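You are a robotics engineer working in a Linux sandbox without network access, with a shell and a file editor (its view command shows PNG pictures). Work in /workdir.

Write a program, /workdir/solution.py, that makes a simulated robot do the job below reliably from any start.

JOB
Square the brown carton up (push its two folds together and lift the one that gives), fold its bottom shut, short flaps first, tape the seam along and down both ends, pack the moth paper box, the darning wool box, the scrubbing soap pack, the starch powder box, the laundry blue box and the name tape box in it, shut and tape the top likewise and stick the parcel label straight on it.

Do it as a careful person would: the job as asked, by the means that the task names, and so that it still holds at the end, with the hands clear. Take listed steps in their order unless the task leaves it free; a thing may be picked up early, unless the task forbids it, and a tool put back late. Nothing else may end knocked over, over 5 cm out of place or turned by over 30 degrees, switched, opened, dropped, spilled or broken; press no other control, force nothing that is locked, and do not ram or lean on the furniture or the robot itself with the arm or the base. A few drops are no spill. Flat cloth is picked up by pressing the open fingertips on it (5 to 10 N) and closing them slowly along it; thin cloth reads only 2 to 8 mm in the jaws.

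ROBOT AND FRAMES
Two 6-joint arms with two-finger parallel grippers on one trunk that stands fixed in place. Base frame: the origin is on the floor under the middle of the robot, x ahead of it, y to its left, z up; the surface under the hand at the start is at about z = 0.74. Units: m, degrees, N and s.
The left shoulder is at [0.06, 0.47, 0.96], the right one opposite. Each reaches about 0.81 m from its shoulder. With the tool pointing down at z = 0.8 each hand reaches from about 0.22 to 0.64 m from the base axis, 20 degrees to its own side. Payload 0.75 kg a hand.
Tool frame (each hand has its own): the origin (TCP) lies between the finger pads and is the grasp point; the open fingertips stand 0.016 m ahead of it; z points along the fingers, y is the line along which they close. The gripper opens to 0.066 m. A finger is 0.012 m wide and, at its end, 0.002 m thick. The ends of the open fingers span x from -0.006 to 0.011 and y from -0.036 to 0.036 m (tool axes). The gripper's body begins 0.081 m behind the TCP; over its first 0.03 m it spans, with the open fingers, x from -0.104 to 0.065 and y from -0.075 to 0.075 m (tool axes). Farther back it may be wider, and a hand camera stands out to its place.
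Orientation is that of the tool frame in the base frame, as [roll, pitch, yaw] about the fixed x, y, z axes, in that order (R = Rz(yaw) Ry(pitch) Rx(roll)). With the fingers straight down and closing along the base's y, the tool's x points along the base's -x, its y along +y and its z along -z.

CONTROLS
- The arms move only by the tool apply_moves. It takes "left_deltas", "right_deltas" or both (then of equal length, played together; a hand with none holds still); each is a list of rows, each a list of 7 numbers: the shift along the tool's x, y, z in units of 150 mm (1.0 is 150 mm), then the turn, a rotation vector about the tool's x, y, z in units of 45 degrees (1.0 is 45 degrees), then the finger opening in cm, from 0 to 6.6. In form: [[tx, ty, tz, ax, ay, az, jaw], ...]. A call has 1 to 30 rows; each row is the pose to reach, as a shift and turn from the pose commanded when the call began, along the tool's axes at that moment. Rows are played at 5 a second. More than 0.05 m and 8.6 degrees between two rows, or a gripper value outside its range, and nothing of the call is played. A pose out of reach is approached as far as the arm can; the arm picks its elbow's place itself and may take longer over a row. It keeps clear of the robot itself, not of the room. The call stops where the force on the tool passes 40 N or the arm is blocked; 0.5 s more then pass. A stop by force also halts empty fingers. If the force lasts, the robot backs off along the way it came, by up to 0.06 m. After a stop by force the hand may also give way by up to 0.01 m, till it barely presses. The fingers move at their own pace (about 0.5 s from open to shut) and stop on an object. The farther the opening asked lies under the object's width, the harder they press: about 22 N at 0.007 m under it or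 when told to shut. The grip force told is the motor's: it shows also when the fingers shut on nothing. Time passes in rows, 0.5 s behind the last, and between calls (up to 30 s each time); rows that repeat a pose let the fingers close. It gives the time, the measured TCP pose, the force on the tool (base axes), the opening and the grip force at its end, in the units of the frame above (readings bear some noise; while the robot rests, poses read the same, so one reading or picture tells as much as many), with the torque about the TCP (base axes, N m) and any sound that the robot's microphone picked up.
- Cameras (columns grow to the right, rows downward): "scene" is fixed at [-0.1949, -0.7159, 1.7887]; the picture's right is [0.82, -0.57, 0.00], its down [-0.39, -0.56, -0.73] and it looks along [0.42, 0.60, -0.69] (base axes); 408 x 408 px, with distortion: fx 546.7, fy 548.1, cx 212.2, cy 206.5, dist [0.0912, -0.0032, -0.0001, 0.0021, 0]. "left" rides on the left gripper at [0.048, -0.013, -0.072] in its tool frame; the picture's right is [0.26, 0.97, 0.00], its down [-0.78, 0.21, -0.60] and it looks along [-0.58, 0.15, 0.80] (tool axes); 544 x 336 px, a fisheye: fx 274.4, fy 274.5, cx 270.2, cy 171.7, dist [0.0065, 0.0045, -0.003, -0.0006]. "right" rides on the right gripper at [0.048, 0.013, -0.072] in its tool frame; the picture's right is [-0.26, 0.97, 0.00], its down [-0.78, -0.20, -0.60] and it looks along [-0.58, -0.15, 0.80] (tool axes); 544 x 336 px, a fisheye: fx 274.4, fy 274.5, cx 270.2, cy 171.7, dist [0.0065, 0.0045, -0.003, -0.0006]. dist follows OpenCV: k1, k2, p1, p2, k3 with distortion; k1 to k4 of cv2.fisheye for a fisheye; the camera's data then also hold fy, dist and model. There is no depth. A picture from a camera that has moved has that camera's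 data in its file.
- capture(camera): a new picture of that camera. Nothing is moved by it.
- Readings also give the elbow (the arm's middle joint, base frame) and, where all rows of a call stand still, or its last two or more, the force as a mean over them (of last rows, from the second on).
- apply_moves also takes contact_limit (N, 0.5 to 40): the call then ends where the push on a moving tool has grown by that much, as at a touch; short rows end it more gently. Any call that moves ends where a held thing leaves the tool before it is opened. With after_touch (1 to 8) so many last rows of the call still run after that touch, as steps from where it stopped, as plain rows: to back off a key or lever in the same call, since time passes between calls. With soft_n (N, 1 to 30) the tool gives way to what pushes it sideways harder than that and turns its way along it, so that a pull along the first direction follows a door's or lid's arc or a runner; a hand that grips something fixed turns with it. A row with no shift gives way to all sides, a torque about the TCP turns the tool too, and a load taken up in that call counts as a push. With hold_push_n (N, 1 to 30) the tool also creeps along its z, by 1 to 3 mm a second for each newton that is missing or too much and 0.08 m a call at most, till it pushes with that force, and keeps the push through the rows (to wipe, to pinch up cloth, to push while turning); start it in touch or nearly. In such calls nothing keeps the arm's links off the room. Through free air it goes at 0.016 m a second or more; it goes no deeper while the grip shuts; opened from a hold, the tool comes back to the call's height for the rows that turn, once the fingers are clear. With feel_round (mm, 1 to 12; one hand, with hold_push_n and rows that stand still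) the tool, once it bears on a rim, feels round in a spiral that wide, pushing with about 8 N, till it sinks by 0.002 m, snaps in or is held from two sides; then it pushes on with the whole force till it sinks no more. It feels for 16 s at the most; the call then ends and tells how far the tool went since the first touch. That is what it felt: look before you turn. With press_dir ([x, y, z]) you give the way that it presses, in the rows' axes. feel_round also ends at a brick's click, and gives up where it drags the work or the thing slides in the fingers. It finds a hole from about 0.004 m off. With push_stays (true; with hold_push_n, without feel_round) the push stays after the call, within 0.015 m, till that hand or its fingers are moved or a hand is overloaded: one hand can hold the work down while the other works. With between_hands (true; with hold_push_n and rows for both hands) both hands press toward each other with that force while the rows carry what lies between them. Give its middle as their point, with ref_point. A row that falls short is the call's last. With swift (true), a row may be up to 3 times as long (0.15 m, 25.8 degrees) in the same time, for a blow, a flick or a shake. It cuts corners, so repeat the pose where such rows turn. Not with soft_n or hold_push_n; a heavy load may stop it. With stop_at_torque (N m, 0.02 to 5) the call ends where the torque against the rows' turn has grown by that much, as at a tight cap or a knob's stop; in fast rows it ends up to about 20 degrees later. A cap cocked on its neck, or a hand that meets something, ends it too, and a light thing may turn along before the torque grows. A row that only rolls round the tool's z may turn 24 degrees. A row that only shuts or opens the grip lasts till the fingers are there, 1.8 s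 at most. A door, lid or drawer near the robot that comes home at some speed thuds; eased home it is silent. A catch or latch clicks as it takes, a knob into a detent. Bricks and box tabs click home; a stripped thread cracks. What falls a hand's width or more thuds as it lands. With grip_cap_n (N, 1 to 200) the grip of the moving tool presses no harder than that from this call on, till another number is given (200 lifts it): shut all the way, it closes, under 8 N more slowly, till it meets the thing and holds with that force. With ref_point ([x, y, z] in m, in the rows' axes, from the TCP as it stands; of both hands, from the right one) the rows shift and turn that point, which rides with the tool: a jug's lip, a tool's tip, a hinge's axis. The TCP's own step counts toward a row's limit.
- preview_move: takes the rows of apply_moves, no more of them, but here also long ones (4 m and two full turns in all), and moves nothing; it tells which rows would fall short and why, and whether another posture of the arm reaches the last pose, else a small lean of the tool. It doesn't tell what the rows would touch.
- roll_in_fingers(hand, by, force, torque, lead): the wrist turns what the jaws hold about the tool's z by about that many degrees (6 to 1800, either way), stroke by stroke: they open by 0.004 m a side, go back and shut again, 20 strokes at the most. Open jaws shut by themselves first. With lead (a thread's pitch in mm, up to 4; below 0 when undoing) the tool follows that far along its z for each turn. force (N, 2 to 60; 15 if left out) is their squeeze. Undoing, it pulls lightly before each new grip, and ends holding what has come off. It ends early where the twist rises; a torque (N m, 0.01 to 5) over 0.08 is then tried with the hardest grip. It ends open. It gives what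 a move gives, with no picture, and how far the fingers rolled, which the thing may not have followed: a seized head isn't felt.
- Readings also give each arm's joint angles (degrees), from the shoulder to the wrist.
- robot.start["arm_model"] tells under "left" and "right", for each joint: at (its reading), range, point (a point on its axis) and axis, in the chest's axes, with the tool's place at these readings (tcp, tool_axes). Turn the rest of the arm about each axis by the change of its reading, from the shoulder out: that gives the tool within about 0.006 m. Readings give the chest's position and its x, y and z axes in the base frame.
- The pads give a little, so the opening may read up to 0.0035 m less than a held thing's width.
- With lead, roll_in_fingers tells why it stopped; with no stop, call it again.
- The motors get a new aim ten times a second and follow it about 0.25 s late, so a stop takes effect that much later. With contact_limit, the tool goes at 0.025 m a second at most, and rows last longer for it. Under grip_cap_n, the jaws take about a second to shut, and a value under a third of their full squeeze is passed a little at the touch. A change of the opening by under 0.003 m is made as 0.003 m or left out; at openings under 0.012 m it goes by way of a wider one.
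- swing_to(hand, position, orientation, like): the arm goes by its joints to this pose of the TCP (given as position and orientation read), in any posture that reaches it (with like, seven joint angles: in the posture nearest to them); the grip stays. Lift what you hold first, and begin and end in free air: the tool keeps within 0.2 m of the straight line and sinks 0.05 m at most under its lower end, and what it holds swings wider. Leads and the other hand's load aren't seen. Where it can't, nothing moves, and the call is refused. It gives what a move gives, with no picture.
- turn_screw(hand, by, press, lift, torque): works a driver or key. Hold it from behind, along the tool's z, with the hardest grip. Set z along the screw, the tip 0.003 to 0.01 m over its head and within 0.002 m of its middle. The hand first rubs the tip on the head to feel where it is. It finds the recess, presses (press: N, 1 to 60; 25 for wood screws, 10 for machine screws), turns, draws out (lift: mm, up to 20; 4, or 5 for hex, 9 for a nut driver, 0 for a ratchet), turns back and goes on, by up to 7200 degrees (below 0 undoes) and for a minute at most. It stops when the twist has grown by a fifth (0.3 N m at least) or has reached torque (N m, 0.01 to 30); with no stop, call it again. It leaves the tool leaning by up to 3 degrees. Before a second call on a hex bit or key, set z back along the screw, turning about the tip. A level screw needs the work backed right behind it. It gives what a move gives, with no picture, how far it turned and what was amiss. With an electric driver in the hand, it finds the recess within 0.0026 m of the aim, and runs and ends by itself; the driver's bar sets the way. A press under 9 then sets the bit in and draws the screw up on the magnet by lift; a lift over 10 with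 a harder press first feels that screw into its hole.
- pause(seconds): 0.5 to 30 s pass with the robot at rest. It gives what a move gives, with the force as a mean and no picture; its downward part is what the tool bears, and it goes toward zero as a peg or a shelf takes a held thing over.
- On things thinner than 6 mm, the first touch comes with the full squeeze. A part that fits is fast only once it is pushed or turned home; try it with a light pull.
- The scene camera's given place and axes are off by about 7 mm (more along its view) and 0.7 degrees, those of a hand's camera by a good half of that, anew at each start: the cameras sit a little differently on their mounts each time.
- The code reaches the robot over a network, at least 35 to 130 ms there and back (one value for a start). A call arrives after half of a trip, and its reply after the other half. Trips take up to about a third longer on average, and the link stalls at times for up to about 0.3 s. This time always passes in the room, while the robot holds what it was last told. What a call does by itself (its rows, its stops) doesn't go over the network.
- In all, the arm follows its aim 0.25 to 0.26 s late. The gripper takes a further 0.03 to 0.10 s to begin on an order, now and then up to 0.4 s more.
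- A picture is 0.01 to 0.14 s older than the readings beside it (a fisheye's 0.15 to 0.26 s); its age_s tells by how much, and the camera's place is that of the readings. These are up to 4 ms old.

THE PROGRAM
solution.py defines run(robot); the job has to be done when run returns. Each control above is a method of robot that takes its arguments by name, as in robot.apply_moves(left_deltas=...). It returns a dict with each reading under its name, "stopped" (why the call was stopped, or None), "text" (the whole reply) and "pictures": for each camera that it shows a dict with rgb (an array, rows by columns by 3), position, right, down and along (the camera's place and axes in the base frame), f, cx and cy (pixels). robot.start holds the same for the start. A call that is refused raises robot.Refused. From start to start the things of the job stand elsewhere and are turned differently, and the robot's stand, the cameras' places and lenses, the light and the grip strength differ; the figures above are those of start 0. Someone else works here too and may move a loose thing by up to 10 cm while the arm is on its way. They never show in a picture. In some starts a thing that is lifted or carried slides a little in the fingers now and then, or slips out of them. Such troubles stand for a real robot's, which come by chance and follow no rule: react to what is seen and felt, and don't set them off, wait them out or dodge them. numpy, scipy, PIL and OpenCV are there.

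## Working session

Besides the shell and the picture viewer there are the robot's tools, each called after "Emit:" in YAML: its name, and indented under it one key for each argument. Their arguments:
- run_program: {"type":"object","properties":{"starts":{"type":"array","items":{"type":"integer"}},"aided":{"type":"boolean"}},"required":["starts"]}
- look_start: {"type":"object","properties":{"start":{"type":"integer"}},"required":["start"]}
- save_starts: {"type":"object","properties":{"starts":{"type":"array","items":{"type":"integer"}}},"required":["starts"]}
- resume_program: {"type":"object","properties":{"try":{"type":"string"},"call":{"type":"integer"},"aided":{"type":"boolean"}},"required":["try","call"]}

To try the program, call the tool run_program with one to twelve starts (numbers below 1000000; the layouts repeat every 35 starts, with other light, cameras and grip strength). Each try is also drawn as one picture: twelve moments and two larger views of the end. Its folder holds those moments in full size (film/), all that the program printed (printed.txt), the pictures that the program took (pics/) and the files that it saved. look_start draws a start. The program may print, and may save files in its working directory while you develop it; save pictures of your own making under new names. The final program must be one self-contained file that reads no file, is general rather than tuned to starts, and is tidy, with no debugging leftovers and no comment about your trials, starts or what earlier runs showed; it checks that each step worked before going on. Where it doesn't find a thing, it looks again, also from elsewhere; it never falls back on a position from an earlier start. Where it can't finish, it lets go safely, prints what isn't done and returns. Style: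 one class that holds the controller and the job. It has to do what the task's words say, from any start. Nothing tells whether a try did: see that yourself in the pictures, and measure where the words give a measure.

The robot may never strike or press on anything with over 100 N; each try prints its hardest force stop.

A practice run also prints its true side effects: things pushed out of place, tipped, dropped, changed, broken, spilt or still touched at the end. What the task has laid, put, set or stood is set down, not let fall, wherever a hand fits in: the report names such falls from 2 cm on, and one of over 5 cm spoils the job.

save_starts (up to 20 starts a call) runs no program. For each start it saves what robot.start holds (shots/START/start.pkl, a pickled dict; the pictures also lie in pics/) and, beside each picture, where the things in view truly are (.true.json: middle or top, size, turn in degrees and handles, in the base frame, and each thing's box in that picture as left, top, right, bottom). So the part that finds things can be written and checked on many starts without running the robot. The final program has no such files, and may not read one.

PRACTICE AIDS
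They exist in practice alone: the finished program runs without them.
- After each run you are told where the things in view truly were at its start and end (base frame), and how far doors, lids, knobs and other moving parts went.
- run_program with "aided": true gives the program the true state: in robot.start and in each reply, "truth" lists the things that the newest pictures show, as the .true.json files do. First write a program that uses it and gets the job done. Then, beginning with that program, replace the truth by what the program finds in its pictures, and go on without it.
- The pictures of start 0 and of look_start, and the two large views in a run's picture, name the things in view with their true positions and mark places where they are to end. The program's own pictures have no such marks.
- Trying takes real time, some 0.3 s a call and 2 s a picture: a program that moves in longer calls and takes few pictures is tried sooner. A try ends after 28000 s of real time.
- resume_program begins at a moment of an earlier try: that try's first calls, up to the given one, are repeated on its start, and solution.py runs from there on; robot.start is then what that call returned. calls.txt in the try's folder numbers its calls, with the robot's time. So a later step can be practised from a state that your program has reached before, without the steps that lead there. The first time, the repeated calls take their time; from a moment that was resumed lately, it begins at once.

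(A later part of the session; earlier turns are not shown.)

```bash
cd /workdir; cat src/30_models.py src/35_poses.py
```

```text
# ---------------------------------------------------------------- the things' shapes

ITEMS = {"moth paper box": ("green", (0.09, 0.054, 0.024)), "darning wool box": ("purple", (0.088, 0.05, 0.03)),
         "scrubbing soap pack": ("yellow", (0.085, 0.052, 0.034)), "starch powder box": ("pink", (0.08, 0.05, 0.038)),
         "laundry blue box": ("blue", (0.075, 0.048, 0.03)), "name tape box": ("red", (0.07, 0.042, 0.026))}
GUN, LABEL = "tape gun", "parcel label"
CUBE = np.array(list(itertools.product((0, 1), repeat=3)), float)
LONG, SHORT, HEIGHT, FLAP, CARD = 0.24, 0.17, 0.101, 0.0855, 0.0035
SHUT_HEIGHT = HEIGHT + 2 * CARD
LABEL_SIZE, FEEDER_TOP = (0.114, 0.076), 0.075
# The carton's axes run along its long walls, from its bottom to its top, and from its front to its back wall.
# Its attitude is its turn about the first of them, starting from how it lies at first.
LYING, INVERTED, UPRIGHT = 0, -90, 90
BOTTOM, TOP = 0, 1
LONG_FLAPS, SHORT_FLAPS = np.s_[0::2], np.s_[1::2]


def cuboid(size, centre=(0, 0, 0)):
    return (CUBE - 0.5) * size + centre


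def carton_plates(attitude, wall, flaps):
    """Walls and flaps of the carton about its middle; flaps holds four angles for each end."""
    long_side, short_side, axis = vec(LONG, 0, 0), SHORT * vec(cosd(wall), 0, sind(wall)), vec(0, 1, 0)
    corner, plates = -(long_side + short_side) / 2, []
    for index, side in enumerate((long_side, short_side, -long_side, -short_side)):
        along = unit(side)
        out = vec(along[2], 0, -along[0])
        plates.append(corner - axis * HEIGHT / 2 + CUBE @ [side, axis * HEIGHT, out * CARD])
        for end, angle in zip((-axis, axis), flaps[:, index]):
            hinge = corner + along * 0.004 + out * CARD / 2 + end * (HEIGHT / 2 - CARD * (index % 2))
            reach, face = end * cosd(angle) - out * sind(angle), out * cosd(angle) + end * sind(angle)
            plates.append(hinge - face * CARD / 2 + CUBE @ [side - along * 0.008, reach * FLAP, face * CARD])
        corner = corner + side
    return np.array(plates) @ rx(attitude).T


def resting(solids):
    return solids - UP * solids[..., 2].min()


def set_down(solids, x, y, yaw):
    R = rz(yaw)
    return [corners @ R.T + (x, y, TABLE) for corners in solids]


def measure_carton(views, attitude, starts, guess):
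    """The agreement, pose, wall angle and flap angles that fit the views best; only flaps that stand up are measured."""
    free = np.zeros((2, 4), bool)
    free[int(attitude == UPRIGHT)] = attitude != LYING
    free &= guess < 75
    flaps = guess.copy()

    def shape(x):
        flaps[free] = x[4:]
        return set_down(resting(carton_plates(attitude, x[3], flaps)), *x[:3])

    spread = vec(0.03, 0.03, 15, 20 if attitude == LYING else 3, *[12] * free.sum())
    score, x = fit(views, "carton", shape, [vec(*start, *guess[free]) for start in starts], spread, 0.87)
    flaps[free] = x[4:]
    return score, x[:3], x[3], flaps


# The red parts of the gun as it lies on its side, nose along x: its handle and the hub of its roll.
HANDLE_SIZE = (0.1275, 0.02, 0.03)
GUN_SHAPE = [cuboid(HANDLE_SIZE, (-0.0897, -0.0176, 0.028)),
             np.array([(0.034 + 0.0357 * cosd(a), 0.009 + 0.0357 * sind(a), 0.053) for a in range(0, 360, 15)])]
GUN_SIZE = (0.307, 0.125, 0.058)
LABEL_SHAPE = [cuboid((*LABEL_SIZE, 0.0005), (0, 0, FEEDER_TOP))]


def forms(name):
    """A thing's colour, and its solids and size for each way in which it may rest."""
    if name == GUN:
        return "gun", [(GUN_SHAPE, GUN_SIZE)]
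    if name == LABEL:
        return "white", [(LABEL_SHAPE, (*LABEL_SIZE, FEEDER_TOP))]
    colour, (length, width, height) = ITEMS[name]
    return colour, [([resting(cuboid(size))], size) for size in ((length, width, height), (length, height, width))]


def in_plain_sight(view, colour, solids):
    """Whether each of the solids is near and shows most of itself."""
    for corners in solids:
        middle = corners.mean(axis=0)
        inner = middle + np.multiply.outer((0.3, 0.7), corners - middle)
        if np.linalg.norm(middle - view.origin) > 0.55 or shows(view, colour, inner)[0].mean() < 0.6:
            return False
    return True


def recognise(views, name, expected=None):
    """The block of a thing that the views show, or None."""
    colour, options = forms(name)
    best = 0.7, None
    for solids, size in options:
        starts = [vec(*expected.pose)] if expected else []
        starts += [vec(x, y, yaw) for x, y in spots(views, colour, 0.7 * size[2], 3 + len(views) // 2)
                   for yaw in range(0, 360 if name == GUN else 180, 45)]
        score, x = fit(views, colour, lambda x: set_down(solids, *x), starts, vec(0.03, 0.03, 30))
        if score > best[0] and any(in_plain_sight(view, colour, set_down(solids, *x)) for view in views):
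            near = expected.yaw if expected and name in ITEMS else 0
            yaw = near + wrap(x[2] - near, 360 if name == GUN else 180)
            best = score, Block(vec(*x[:2], TABLE), yaw, size[:2], TABLE + size[2])
        if best[0] > 0.85:
            break
    return best[1]


def find_handle(views):
    """The free end of the gun's handle and its direction toward the nose, however the gun lies; or None."""
    def shape(x):
        return [cuboid(HANDLE_SIZE) @ (rz(x[3]) @ ry(x[4]) @ rx(x[5])).T + x[:3]]

    def hub_toward(direction):
        points = x[:3] + 0.125 * direction + np.vstack([cuboid(size) for size in np.linspace(0.01, 0.09, 9)])
        return sum(weight * shows(view, colour, points)[0].sum()
                   for view in views for colour, weight in (("gun", 4), ("roll", 1), ("carton", 1)))

    starts = [vec(x, y, TABLE + 0.04, yaw, 0, 20) for x, y in spots(views, "gun", 0.04, 2 + len(views)) for yaw in range(0, 180, 45)]
    score, x = fit(views, "gun", shape, starts, vec(0.04, 0.04, 0.03, 30, 12, 40))
    if score < 0.72 or not -0.005 < x[2] - TABLE < 0.2:
        return None
    along = rz(x[3]) @ ry(x[4]) @ X
    along = max((along, -along), key=hub_toward)
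    return x[:3] - HANDLE_SIZE[0] / 2 * along, along


# ---------------------------------------------------------------- the hands' poses at the things
# All are in the frame of the thing: on the table under its middle, x along its length. Those at the carton
# are for the left hand at its -x end; turned by 180 degrees they serve the right hand.

def fold_aims(yaw, left, right, leans=(0, 0), push=ZERO):
    """The shut fingertips at these points of the base frame, at the two folds of the flat carton."""
    return (aim(left, rz(yaw) @ leaning(18 + leans[0]) @ rz(180), TIP_EDGE, 0, 0.85 * push),
            aim(right, rz(yaw + 180) @ leaning(22 + leans[1]) @ rz(180), TIP_EDGE, 0, -push))


def fork_aim(wall, force):
    """The right hand's open fingers astride the right fold; the frame lies at the left fold."""
    lean, jaw = np.interp(wall, (90, 135), (38, 24)), 0.03
    corner = vec(LONG + 2 * CARD * sind(wall) + SHORT * cosd(wall), 0, 2 * CARD + SHORT * sind(wall))
    tips = corner - jaw / 2 * vec(cosd(lean) + 2 * sind(lean) / np.tan(np.radians(max(wall, 90 - lean))), 0, sind(lean))
    push = vec(np.interp(wall, (60, 90), (4, 2)), 0, np.interp(wall, (60, 90), (1.5, 8)))
    return aim(tips, rz(180) @ leaning(lean) @ rz(-90), TIP, 100 * jaw, -force * push)


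def squeeze_aim(hand, attitude, roll, hold, height, gap=0.0, force=0.0):
    """Open fingers on a short wall; `hold` is their place on it in the carton's axes."""
    side = rz(180 * HANDS.index(hand))
    tilt = np.interp(attitude, (INVERTED, LYING, UPRIGHT), (10, 0, 17))
    point = rx(attitude) @ hold + height * UP - side @ X * (LONG / 2 + CARD + gap)
    return aim(point, rx(attitude + roll) @ side @ ry(tilt) @ axes(X, Y), TIP, 4.5, side @ X * force)


def short_flap_aim(hinge, angle, radius=0.06, force=0.0):
    """The shut fingertips on the outside of a short flap."""
    outside = vec(-cosd(angle), 0, sind(angle))
    point = vec(0.0015 - LONG / 2, 0, hinge) + radius * vec(sind(angle), 0, cosd(angle)) + 0.004 * outside
    return aim(point, leaning(np.interp(angle, (120, 150), (20, 3))), TIP, 0, -outside * force)


def holding_aim(hinge, long, angle, force=0.0):
    """Upright fingertips on the far long flap or on the short one, where the other long flap and hand can pass them."""
    if long:
        point = vec(-0.075, SHORT / 2 - 0.045 * sind(angle), hinge + 0.045 * cosd(angle))
    else:
        point = vec(0.035 * sind(angle) - LONG / 2, 0.04, hinge - CARD + 0.035 * cosd(angle))
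    return aim(point + 0.003 * UP, axes(-UP, X), TIP, 5.0 * long, -force * UP)


def long_flap_aim(hinge, angle, side, force=0.0, gap=0.0, skew=0.0):
    """The shut fingers on the far long flap, outside it (side 1) or inside (-1).

    Their flank bears on its edge while it is steep, their tips on its face after that. Where it leans
    outward, the hand is skewed to reach round it."""
    along, face = vec(0, -sind(angle), cosd(angle)), side * vec(0, cosd(angle), sind(angle))
    twist = rz(np.interp(angle, (-30, 0), (skew, 0)))
    on_edge = FLAP * along + twist @ (0.02 * (X - UP)) + side * (0.016 + gap) * Y
    on_face = 0.06 * along + 0.003 * face
    point = vec(0, SHORT / 2 - 0.0015, hinge) + on_edge + np.clip((side * angle - 35) / 45, 0, 1) * (on_face - on_edge)
    return aim(point, twist @ leaning(45), TIP, 0, -force * vec(0, 0.6 * face[1], max(face[2], 0.3)))


def couple_aims(azimuth, distance, lever, height):
    """Two fingertips on opposite walls, off their middles; the left one's wall faces `azimuth`."""
    point = rz(azimuth) @ vec(distance, lever, 0)
    return [aim(side * point + height * UP, axes(vec(0, -side, -1), side * X), TIP, 0) for side in (1, -1)]


# Held by its handle, the gun sinks nose down till the handle lies on the camera's housing.
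GUN_GRIP, GUN_DROOP = Aim(vec(-0.05, -0.0175, 0.026), DOWN, 4.6), 41
GUN_IN_TOOL, GUN_SEAT = ry(GUN_DROOP) @ DOWN, vec(-1, 0.011, 0.003)
GUN_ROLLER = vec(0.141, -0.051, 0.026)


def in_fingers(points, seat):
    """Points of the held gun in the tool frame; `seat` is how far it has swung and slid along and across."""
    return (points - GUN_GRIP.p + (seat[1], 0, seat[2])) @ (ry(seat[0]) @ GUN_IN_TOOL).T


def roller_aim(point, slope, seat, push=ZERO):
    """The gun's roller at a point; it travels toward -x, the handle `slope` degrees up from there."""
    nose, flank = vec(cosd(slope), 0, -sind(slope)), vec(sind(slope), 0, cosd(slope))
    return aim(point, np.column_stack([nose, flank, np.cross(nose, flank)]) @ GUN_IN_TOOL.T, in_fingers(GUN_ROLLER, seat), 0, push)


def gun_way_down(pose):
    """The gun's nose is set down first, and its handle is lowered about it."""
    arc = [Aim(GUN_GRIP.p + 0.2 * vec(1 - cosd(angle), 0, sind(angle)), DOWN, 0) for angle in (GUN_DROOP, 30, 20, 10, 0)]
    return placed([raised(arc[0], 0.07), raised(arc[0], 0.02), *arc], *pose)


def gun_way_up(end, along, lean, flip):
    """The way to a grip near the free end of the gun's handle, and on till the gun hangs from it."""
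    R, level = rz(heading(along)) @ ry(-lean) @ DOWN @ rz(flip), unit(along * (1, 1, 0))
    point = np.maximum(end + 0.02 * along + 0.003 * UP, (-1, -1, TABLE + 0.023))
    return [Aim(point + ahead * level + up * UP, R, jaw)
            for ahead, up, jaw in ((0, 0.11, 6), (0, 0.04, 6), (0, 0, 6), (0.05, 0.17, 0), (0.18, 0.33, 0))]


def gun_way_over(flip, pose):
    """The hanging gun's nose is set down, and is dragged a little while the handle is lowered."""
    arc = [Aim(vec(0.19 - 0.325 * cosd(angle), -0.0175, 0.287 * sind(angle) + 0.026 * cosd(angle)), ry(-30) @ DOWN @ rz(flip), 0)
           for angle in (82, 70, 55, 40, 25, 12, 0)]
    return placed([raised(arc[0], 0.05), *arc], *pose)


def item_grip(block, lean, offset=0.0, flip=0):
    """Fingers across an item, `offset` along it and leaning toward its -x end, or the other way round."""
    depth = min(0.02, block.top - TABLE - 0.009)
    point = aim(vec(offset, 0, block.top - TABLE - depth), ry(-lean) @ DOWN, TIP)
    return Aim(rz(flip) @ point.p, rz(flip) @ point.R, min(6.6, 100 * block.size[1] + 2.2))


def rake_way(block, hand, face, lean, hook, pull):
    """The shut fingertips hook behind one face of an item, or else press on its top, and pull it."""
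    out, top = rz(block.yaw + face) @ X, vec(*block.centre[:2], block.top)
    behind = hook * (block.size[face % 180 > 0] / 2 + 0.008 + 0.009 * np.tan(np.radians(lean + 13)))
    bearing = rz(heading(top - SHOULDER[hand]))
    return [aim(top + along * out + up * UP, bearing @ leaning(lean - less) @ rz(180), TIP, 0) for along, up, less in (
        (0, 0.08, 0), (behind, 0.02, 0), (behind, -0.009 * hook, 0),
        (behind - 0.008 - pull, -0.009 * hook, 200 * pull), (behind - pull, 0.07, 200 * pull))]


def label_way_off(skew, pitch, roll):
    """Fingers above and below the label's free end, at its middle or, skewed, at a corner, and the way off the feeder."""
    pinch = aim(vec(-0.045, -0.0006 * skew, FEEDER_TOP), rz(skew) @ ry(pitch) @ axes(X, roll * UP), TIP, 2.4 / cosd(pitch - 20))
    return [pinch._replace(p=pinch.p + by) for by in (-0.035 * rz(skew) @ X, ZERO, vec(-0.03, 0, 0.01), vec(-0.03, 0, 0.08))]


def label_way_down(skew, roll):
    """The label's hanging end meets the carton's top first, and the rest is lowered about it."""
    R = ry(22 + abs(skew) / 5) @ rz(skew) @ axes(X, roll * UP)
    return [aim(vec(0.057 - 0.102 * cosd(angle), -0.0006 * skew, SHUT_HEIGHT + 0.102 * sind(angle) + up), R, TIP, 0)
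            for angle, up in ((36, 0.04), (36, 0.005), (30, 0), (20, 0), (10, 0), (4, 0))]


# The items' places in the carton, in the order of the job: how far from its right end, across it, and above its floor.
# They leave the left end free, so that the short flap there can be bent far down.
SLOTS = dict(zip(ITEMS, ((0, -0.04, 0), (0, 0.04, 0), (0, 0.043, 0.03), (0, -0.043, 0.024), (0.088, 0.04, 0), (0.09, -0.04, 0))))


def packing_grip(hand, name, block, flip):
    """The grip that keeps a hand clear of the carton's ends and of the items in it."""
    if SLOTS[name][0] and hand == "right":
        grip = item_grip(block, 2, 0, flip)
        return grip._replace(R=grip.R @ rz(180))
    return item_grip(block, *((8, 0) if SLOTS[name][0] else (24, -0.02) if hand == "left" else (2, 0.028)), flip)


def way_in(grip, pose):
    """The way to a grip, from where the hand's camera sees the thing."""
    back = 0.02 * grip.R[:, 0] - 0.09 * grip.R[:, 2]
    return placed([grip._replace(p=grip.p + (*back[:2], 0.09)), raised(grip, 0.035), grip], *pose)
```

```bash
cd /workdir; cat src/64_seal.py src/66_pack.py src/90_run.py
```

```text
    # ------------------------------------------------------------ flaps and tape

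    def rim(self):
        """The height above the table of the long flaps' creases at the end that is up."""
        return HEIGHT + (FLAP if self.carton.attitude == INVERTED else CARD / 2)

    def upper_flaps(self):
        return self.carton.flaps[int(self.carton.attitude == UPRIGHT)]

    def flap(self, hand, long):
        """Which of the flaps that are up a hand works on."""
        left = hand == "left"
        return 2 * (left != (self.carton.attitude == UPRIGHT)) if long else 1 + 2 * left

    def bend(self, long, ways, goals, seconds):
        """Bend a flap with each hand that has a goal, hold it so that the crease sets, and let it spring back."""
        flaps = self.upper_flaps()
        ways = {hand: self.at_carton(ways(flaps[self.flap(hand, long)], goal), hand) for hand, goal in goals.items()}
        self.travel(**{hand: there for hand, (there, _) in ways.items()})
        stopped = self.move(**{hand: there[1] for hand, (there, _) in ways.items()})
        self.settle(*ways)
        if stopped or self.move(**{hand: there[2:] for hand, (there, _) in ways.items()}, step=0.012):
            raise Failed("a flap does not give")
        self.call("pause", seconds=seconds)
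        self.move(**{hand: back for hand, (_, back) in ways.items()}, step=0.015)
        for hand, goal in goals.items():
            flaps[self.flap(hand, long)] = 0.635 * (goal - 6) if goal > 0 else 0.47 * goal
        self.expect()

    def flare(self):
        """Bend the long flaps outward, so that the hand fits in between them."""
        def at(angle, force=0.0, gap=0.0):
            return long_flap_aim(self.rim(), angle, -1, force, gap)

        def ways(start, goal):
            return ([raised(at(start, gap=0.015), 0.06), at(start, gap=0.015),
                     *(at(angle, 6 * (angle != start)) for angle in np.linspace(start, goal, 7))],
                    [*map(at, np.linspace(goal + 10, -10, 6)), raised(at(-10), 0.06)])

        self.bend(True, ways, dict.fromkeys(HANDS, -56), 1)

    def fold_short_flaps(self):
        """In the packed carton the flaps go only as far down as the items let them."""
        def at(angle, radius=0.06, force=0.0):
            return short_flap_aim(self.rim() - CARD, angle, radius, force)

        def ways(start, goal):
            return ([raised(at(start - 25, 0.07), 0.06), at(start - 25, 0.07),
                     *(at(angle, force=4.5 * (angle > start)) for angle in np.linspace(start, goal, 11))],
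                    [*map(at, np.linspace(goal - 15, 0.5 * goal, 5)), at(20, 0.13)])

        self.bend(False, ways, dict(zip(HANDS, (148, 104 if self.carton.attitude == UPRIGHT else 148))), 22)

    def fold_long_flaps(self, hands=HANDS):
        def at(angle, force=0.0, gap=0.0):
            return long_flap_aim(self.rim(), angle, 1, force, gap, -52 - self.carton.pose[2])

        def ways(start, goal):
            return ([raised(at(start, gap=0.018), 0.06), at(start, gap=0.018),
                     *(at(angle, 6 * (angle > start)) for angle in np.linspace(start, goal, 11))],
                    [*map(at, range(80, 29, -10)), raised(at(30), 0.06)])

        self.bend(True, ways, dict.fromkeys(hands, 90), 12)
        self.upper_flaps()[SHORT_FLAPS] = 88

    def fold_over(self, hand, long):
        """One hand holds its short or its long flap down, and with it the carton, while the other one folds a long flap."""
        start = self.upper_flaps()[self.flap(hand, long)]
        path = [holding_aim(self.rim(), long, *stage) for stage in ((start - 25, 0), (start, 0), (80, 8), (92, 16))]
        path = self.at_carton([raised(path[0], 0.06), *path], hand)
        self.travel(**{hand: path})
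        self.go(hand, path[1])
        self.settle(hand)
        self.go(hand, path[2:], step=0.008)
        self.fold_long_flaps([OTHER[hand]])
        self.go(hand, [path[-1]._replace(push=ZERO), *path[2::-1]], step=0.012)

    def pin(self):
        """Press both long flaps shut with the left hand's open fingers, near the left end."""
        def at(up, force=0.0):
            return aim(vec(-0.07, 0, self.rim() + CARD / 2 + up), leaning(45), TIP, 6.6, -force * UP)

        self.travel(left=self.at_carton([at(0.085), at(0)]))
        self.settle("left")
        self.go("left", self.at_carton([at(0), at(0, 22)]), step=0.008)
        self.upper_flaps()[LONG_FLAPS] = 90
        self.expect()

    def tape_end(self, aside=0.0, nearer=0.0):
        """Roll tape up the right end and along the seam to past its middle, and cut it by lifting the gun.

        The roller is aimed beside the seam, since the load pushes it over; `aside` and `nearer` (the end) vary the aim."""
        seat, across, edge = GUN_SEAT, 0, LONG / 2 + CARD + 0.0115

        def at(x, z, slope=105, force=0):
            return self.at_carton(roller_aim(vec(x, across + aside - 0.011, self.rim() + CARD / 2 + z), slope, seat, -force * UP))

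        self.gun_place = self.plan_gun_place()
        self.take_gun()
        self.travel(right=[at(0.17, 0.06), at(0.15, -0.037), at(0.09, -0.037), at(0.107, 0.03, 95), at(-0.022, 0.01, 98)])
        seat = self.see_seat()
        if seat[1] > 0.04 or not -9 < seat[0] < 18:
            raise Failed("the tape gun is askew in the fingers")
        self.pin()
        for across, depth in ((0, 0.042), (0, 0.05), (-0.01, 0.045), (0.01, 0.045), (0, 0.058)):
            self.go("right", at(edge + 0.02, -0.037))
            self.settle("right")
            self.heard = []
            self.go("right", [at(edge - depth, -0.037), at(edge - depth, -0.002)], step=0.005)  # the gun gives in the fingers
            if "rip" in " ".join(self.heard):
                break
            self.go("right", at(edge + 0.02, -0.002))
        else:
            raise Failed("the tape does not take")
        x = max(0.098, edge + 0.011 - depth) + nearer
        self.go("right", [at(edge - depth, 0.035, 103), at(x + 0.002, 0.032, 95), at(x + 0.002, 0.02, 95),
                          at(x, 0.012, 95, 7), at(0.075, 0.012, 95, 7)], step=0.005)
        if np.linalg.norm((self.pose("right")[0] - self.arm["right"].p)[:2]) > 0.016:
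            self.go("right", at(edge + 0.02, 0.03))
            raise Failed("the roller caught on the edge")
        self.go("right", [at(0.045, 0.012, 95, 7), at(-0.022, 0.012, 98, 7)], step=0.006)
        self.go("right", at(-0.02, 0.13, 110), step=0.012)
        self.go("right", at(0.2, 0.15, 110))
        self.shift("left", 0.1 * UP, push=ZERO)
        self.put_gun()

    def taped(self, hand):
        """Whether tape shows down the end of the carton on this hand's side and along that half of the seam."""
        top, pose = self.rim() + CARD / 2, self.carton.pose + (0, 0, 180 * (hand == "left"))
        wall = [(LONG / 2 + CARD, 0, top - down) for down in np.linspace(0.01, 0.035, 6)]
        seam = [(x, 0, top) for x in np.linspace(-0.005, 0.11, 16)]
        covered = [np.zeros((2, len(line)), bool) for line in (wall, seam)]
        for turned in (10, 35) if self.upper_flaps()[LONG_FLAPS].min() > 75 else ():
            view = self.look(hand, set_down([vec(0.08, 0, top)], *pose)[0], 0.3, (45, 55), (SIDE[hand] * turned,))
            for line, found in zip((wall, seam), covered):
                saturation, seen = shows(view, "saturation", set_down([np.add(line, y * Y) for y in (-0.009, 0.009, -0.055, 0.055)], *pose))
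                if seen[2:].any():
                    found |= seen[:2] & (saturation[:2] > np.median(saturation[2:][seen[2:]]) + 0.1)
            if min(found.mean() for found in covered) > 0.85:
                return True
        return False

    def tape(self):
        """Tape the seam with two strips that overlap in its middle, each from one end of the carton."""
        aims, tried = itertools.cycle(((0, 0), (0, 0.006), (0.007, 0), (-0.006, -0.005))), False
        way = next(aims)
        for _ in range(12):
            self.stow_gun()
            self.fold_flaps()
            if not self.taped("right"):
                way = next(aims) if tried else way
                tried = self.attempt(self.tape_end, *way) or tried
            elif not self.taped("left"):
                tried = False
                self.spin()
            else:
                self.upper_flaps()[:] = 90
                return
        raise Failed("the tape is not all there")

    def spread_flaps(self):
        """Leave the carton at the work place with its long flaps leaning outward; gives the last views."""
        for _ in range(4):
            views = self.centre_carton()
            if self.upper_flaps()[LONG_FLAPS].max() < -12:
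                return views
            self.flare()
        raise Failed("the long flaps do not stay apart")

    def fold_flaps(self):
        """Fold the flaps that are up, the short ones first."""
        for _ in range(7):
            self.centre_carton()
            short, long = self.upper_flaps()[SHORT_FLAPS], self.upper_flaps()[LONG_FLAPS]
            if short.min() < 40:
                self.flare() if long.max() > -12 else self.fold_short_flaps()
            elif long.min() > 35:
                return
            elif long.max() > 35:
                self.fold_over(max(HANDS, key=lambda hand: self.upper_flaps()[self.flap(hand, True)]), True)
            elif short.min() < 75:
                self.fold_over(min(HANDS, key=lambda hand: self.upper_flaps()[self.flap(hand, False)]), False)
            else:
                self.fold_long_flaps()
        raise Failed("the flaps do not stay folded")

    # ------------------------------------------------------------ packing

    def contains(self, views, name):
        """Whether an item's colour shows inside the open carton."""
        inside = set_down([resting(cuboid((LONG - 0.02, SHORT - 0.02, 0.04)))], *self.carton.pose)
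        opening = set_down([cuboid((LONG, SHORT, 0.001), HEIGHT * UP)], *self.carton.pose)
        return sum(np.count_nonzero(patches(view, ITEMS[name][0]).cells & (beyond(view, inside, view.rays) < 0)
                                    & (beyond(view, opening, view.rays) < 0)) for view in views) > 20

    def put_in(self, name):
        if not self.ready(name):
            self.make_room()
        easy, hand, grip = self.packing_choice(name, self.blocks[name])
        if easy < 0:
            raise Failed(f"the {name} is out of reach")
        self.take_item(name, hand, grip)
        block, (behind, across, below), side = self.blocks[name], SLOTS[name], -SIDE[hand]
        height, flip = block.top - TABLE, rz(heading(grip.R[:, 2]))
        along, across = side * (LONG / 2 - behind - block.size[0] / 2), side * across

        def at(x, share, z, tilt):
            turned = rx(np.copysign(tilt, across)) @ flip
            return self.at_carton(Aim(vec(x, share * across, z) + turned @ (grip.p - UP * height / 2), turned @ grip.R), hand)

        z, entry = 2 * CARD + below + block.size[1] / 2 * sind(20) + height / 2 * cosd(20), along - 0.022 * side
        path = [at(0.4 * entry - 0.07, 0, 0.24, 0), at(0.4 * entry - 0.02, 0.25, 0.225, 5), at(0.6 * entry, 0.6, 0.16, 15),
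                at(entry, 1, z + 0.04 + 0.03 * (not below), 20), at(entry, 1, z + 0.012, 20)]
        self.travel(**{hand: path})
        self.check_hold(hand)
        self.go(hand, path[1:], step=0.015)
        self.settle(hand)
        self.go(hand, at(along + 0.004 * side, 1, z + 0.012, 20), step=0.006)
        self.lower(hand, at(along + 0.001 * side, 1, z, 20))
        self.release(hand, 100 * block.size[1] + 0.9)
        self.go(hand, [at(along, 1, z + 0.045, 20), *path[2::-1]], step=0.015)

    def pack(self):
        """Put the items in, one after the other, and see each lie inside."""
        self.spread_flaps()
        for name in [name for name in ITEMS if name in self.blocks]:
            for _ in range(7):
                signs = self.attempt(self.put_in, name), self.contains(self.spread_flaps(), name)
                if all(signs) or not self.spot(name) and any(signs):
                    break
            else:
                raise Failed(f"the {name} is not in the carton")
            del self.blocks[name]
            self.stranded.discard(name)

    # ------------------------------------------------------------ the label

    def label_place(self):
        """Where the label belongs: along the seam on the near flap, its gripped end to the right."""
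        x, y, yaw = self.carton.pose
        return vec(*(rz(yaw) @ vec(0.04, -0.042, 0))[:2] + (x, y), yaw + 180)

    def plan_label(self):
        """The plainest pinch that both takes the label off the feeder and lays it on the carton."""
        below = self.blocks["carton"]._replace(top=TABLE + SHUT_HEIGHT - 0.012)
        pinches = itertools.product((0, 15, -15, 30, -30, 45, -45), (20, 30, 40, 50), (1, -1))
        pinches = sorted(pinches, key=lambda pinch: abs(pinch[0]) / 1.5 + pinch[1])
        for least, (skew, pitch, roll) in itertools.product((0.5, 0), pinches):
            if (merit("right", placed(label_way_off(skew, pitch, roll), *self.blocks[LABEL].pose), self.obstacles(LABEL, "feeder")) > least
                    and merit("right", placed(label_way_down(skew, roll), *self.label_place()), [below, *self.obstacles("carton")]) > least):
                return skew, pitch, roll
        raise Failed("the label is out of reach")

    def take_label(self):
        self.withdraw("left")
        self.seek(LABEL)
        skew, pitch, roll = self.plan_label()
        before, pinch, *away = path = placed(label_way_off(skew, pitch, roll), *self.blocks[LABEL].pose)
        self.travel(right=[raised(before, 0.06), *path])
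        self.go("right", before)
        self.settle("right")
        self.go("right", pinch, step=0.006)
        self.settle("right")
        self.grip("right", 0, 6, grip_cap_n=200)
        self.hold("right", points=vec(*itertools.product((-0.04, 0.04), (-0.03 * roll,), (0.12,))))
        self.go("right", away[0]._replace(jaw=0), step=0.005)
        self.go("right", away[1]._replace(jaw=0), step=0.01)
        return label_way_down(skew, roll)

    def see_label(self, held):
        """How far the label, held above its place or lying on it, is off that place: x and y in its axes, and its turn."""
        x, y, yaw = self.label_place()
        view = self.look("left", vec(x, y, TABLE + SHUT_HEIGHT + 0.06 * held), 0.28, (20, 35))
        grip = vec(0.057 - 0.102 * cosd(36), 0, SHUT_HEIGHT + 0.102 * sind(36) + 0.04) if held else vec(-0.045, 0, SHUT_HEIGHT)

        def shape(off):
            sheet = cuboid((*LABEL_SIZE, 0.0005), 0.045 * X) @ ry(off[3]).T + grip
            return set_down([sheet @ rz(off[2]).T + (*off[:2], 0)], x, y, yaw)

        score, off = fit([view], "white", shape, [vec(0, 0, turned, 36 * held) for turned in (0, -20, 20)],
                         vec(0.015, 0.015, 12, 8 if held else 0.5))
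        return off[:3] if score > 0.65 else None

    def dab(self, *places):
        """Press the label on with the left hand's open fingertips, at these places along it; they stay on the last."""
        def at(x, up, force=0.0):
            return placed(aim(vec(x, 0, SHUT_HEIGHT + up), rz(180) @ leaning(30), TIP, 4.2, -force * UP), *self.label_place())

        if not self.arm["left"].push.any():
            self.travel(left=[at(places[0], 0.05)])
        for x in places:
            self.shift("left", 0.015 * UP, push=ZERO)
            self.go("left", at(x, 0.015))
            self.settle("left")
            self.go("left", [at(x, 0.002), at(x, -0.002, 7)], step=0.005)

    def lay_label(self):
        path, (x, y, yaw) = self.take_label(), self.label_place()
        self.travel(right=placed(path, x, y, yaw))
        self.settle("right")
        off = self.see_label(held=True)
        if off is not None:
            (x, y, _), yaw = vec(x, y, 0) - rz(yaw - off[2]) @ vec(*off[:2], 0), yaw - off[2]
        path = placed(path, x, y, yaw)
        self.go("right", path[0])
        self.settle("right")
        self.go("right", path[1:], step=0.006)
        self.dab(0.04, 0.003)
        self.release("right", 0.8)
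        back = -unit(path[-1].R[:, 2] * (1, 1, 0))
        self.shift("right", 0.03 * back, step=0.005)
        self.shift("right", 0.08 * back + 0.06 * UP)

    def stick_label(self):
        self.see_carton()
        if self.see_label(held=False) is None:
            self.lay_label()
        self.dab(-0.022, -0.045)
        self.shift("left", 0.08 * UP, push=ZERO)
        self.see_carton()
        off = self.see_label(held=False)
        if off is None:
            raise Failed("the label is not on the carton")
        if abs(off[2]) > 5:
            print("The label is not straight.")

    # ------------------------------------------------------------ the job

    def return_gun(self):
        """Put the gun back where it was found; the parcel makes way if it has to."""
        if self.gun_home.gap(self.blocks["carton"]) < 0.04:
            self.bench = self.bench + (0, 0.08, 0)
            self.centre_carton()
        self.gun_place = self.gun_home
        self.stow_gun()

    def run(self):
        steps = [("find the things", self.survey), ("make room", self.make_room), ("square the carton", self.square),
                 ("turn it bottom up", self.turn_to, INVERTED), ("fold the bottom", self.fold_flaps), ("tape the bottom", self.tape),
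                 ("make room", self.make_room), ("turn it upright", self.turn_to, UPRIGHT), ("pack it", self.pack),
                 ("fold the top", self.fold_flaps), ("tape the top", self.tape), ("stick the label on", self.stick_label),
                 ("put the tape gun back", self.return_gun)]
        try:
            while steps:
                self.insist(*steps[0][1:])
                steps.pop(0)
        except (Failed, self.robot.Refused) as trouble:
            print(f"Stopped: {trouble}. Not done: {', '.join(step[0] for step in steps)}.")
        self.finish()

    def finish(self):
        """Let go of everything and take the hands away."""
        for step in (self.let_go, lambda: self.withdraw("left"), lambda: self.withdraw("right")):
            try:
                step()
            except (Failed, self.robot.Refused) as trouble:
                print(f"While clearing the hands: {trouble}.")


def run(robot):
    Packer(robot).run()
```

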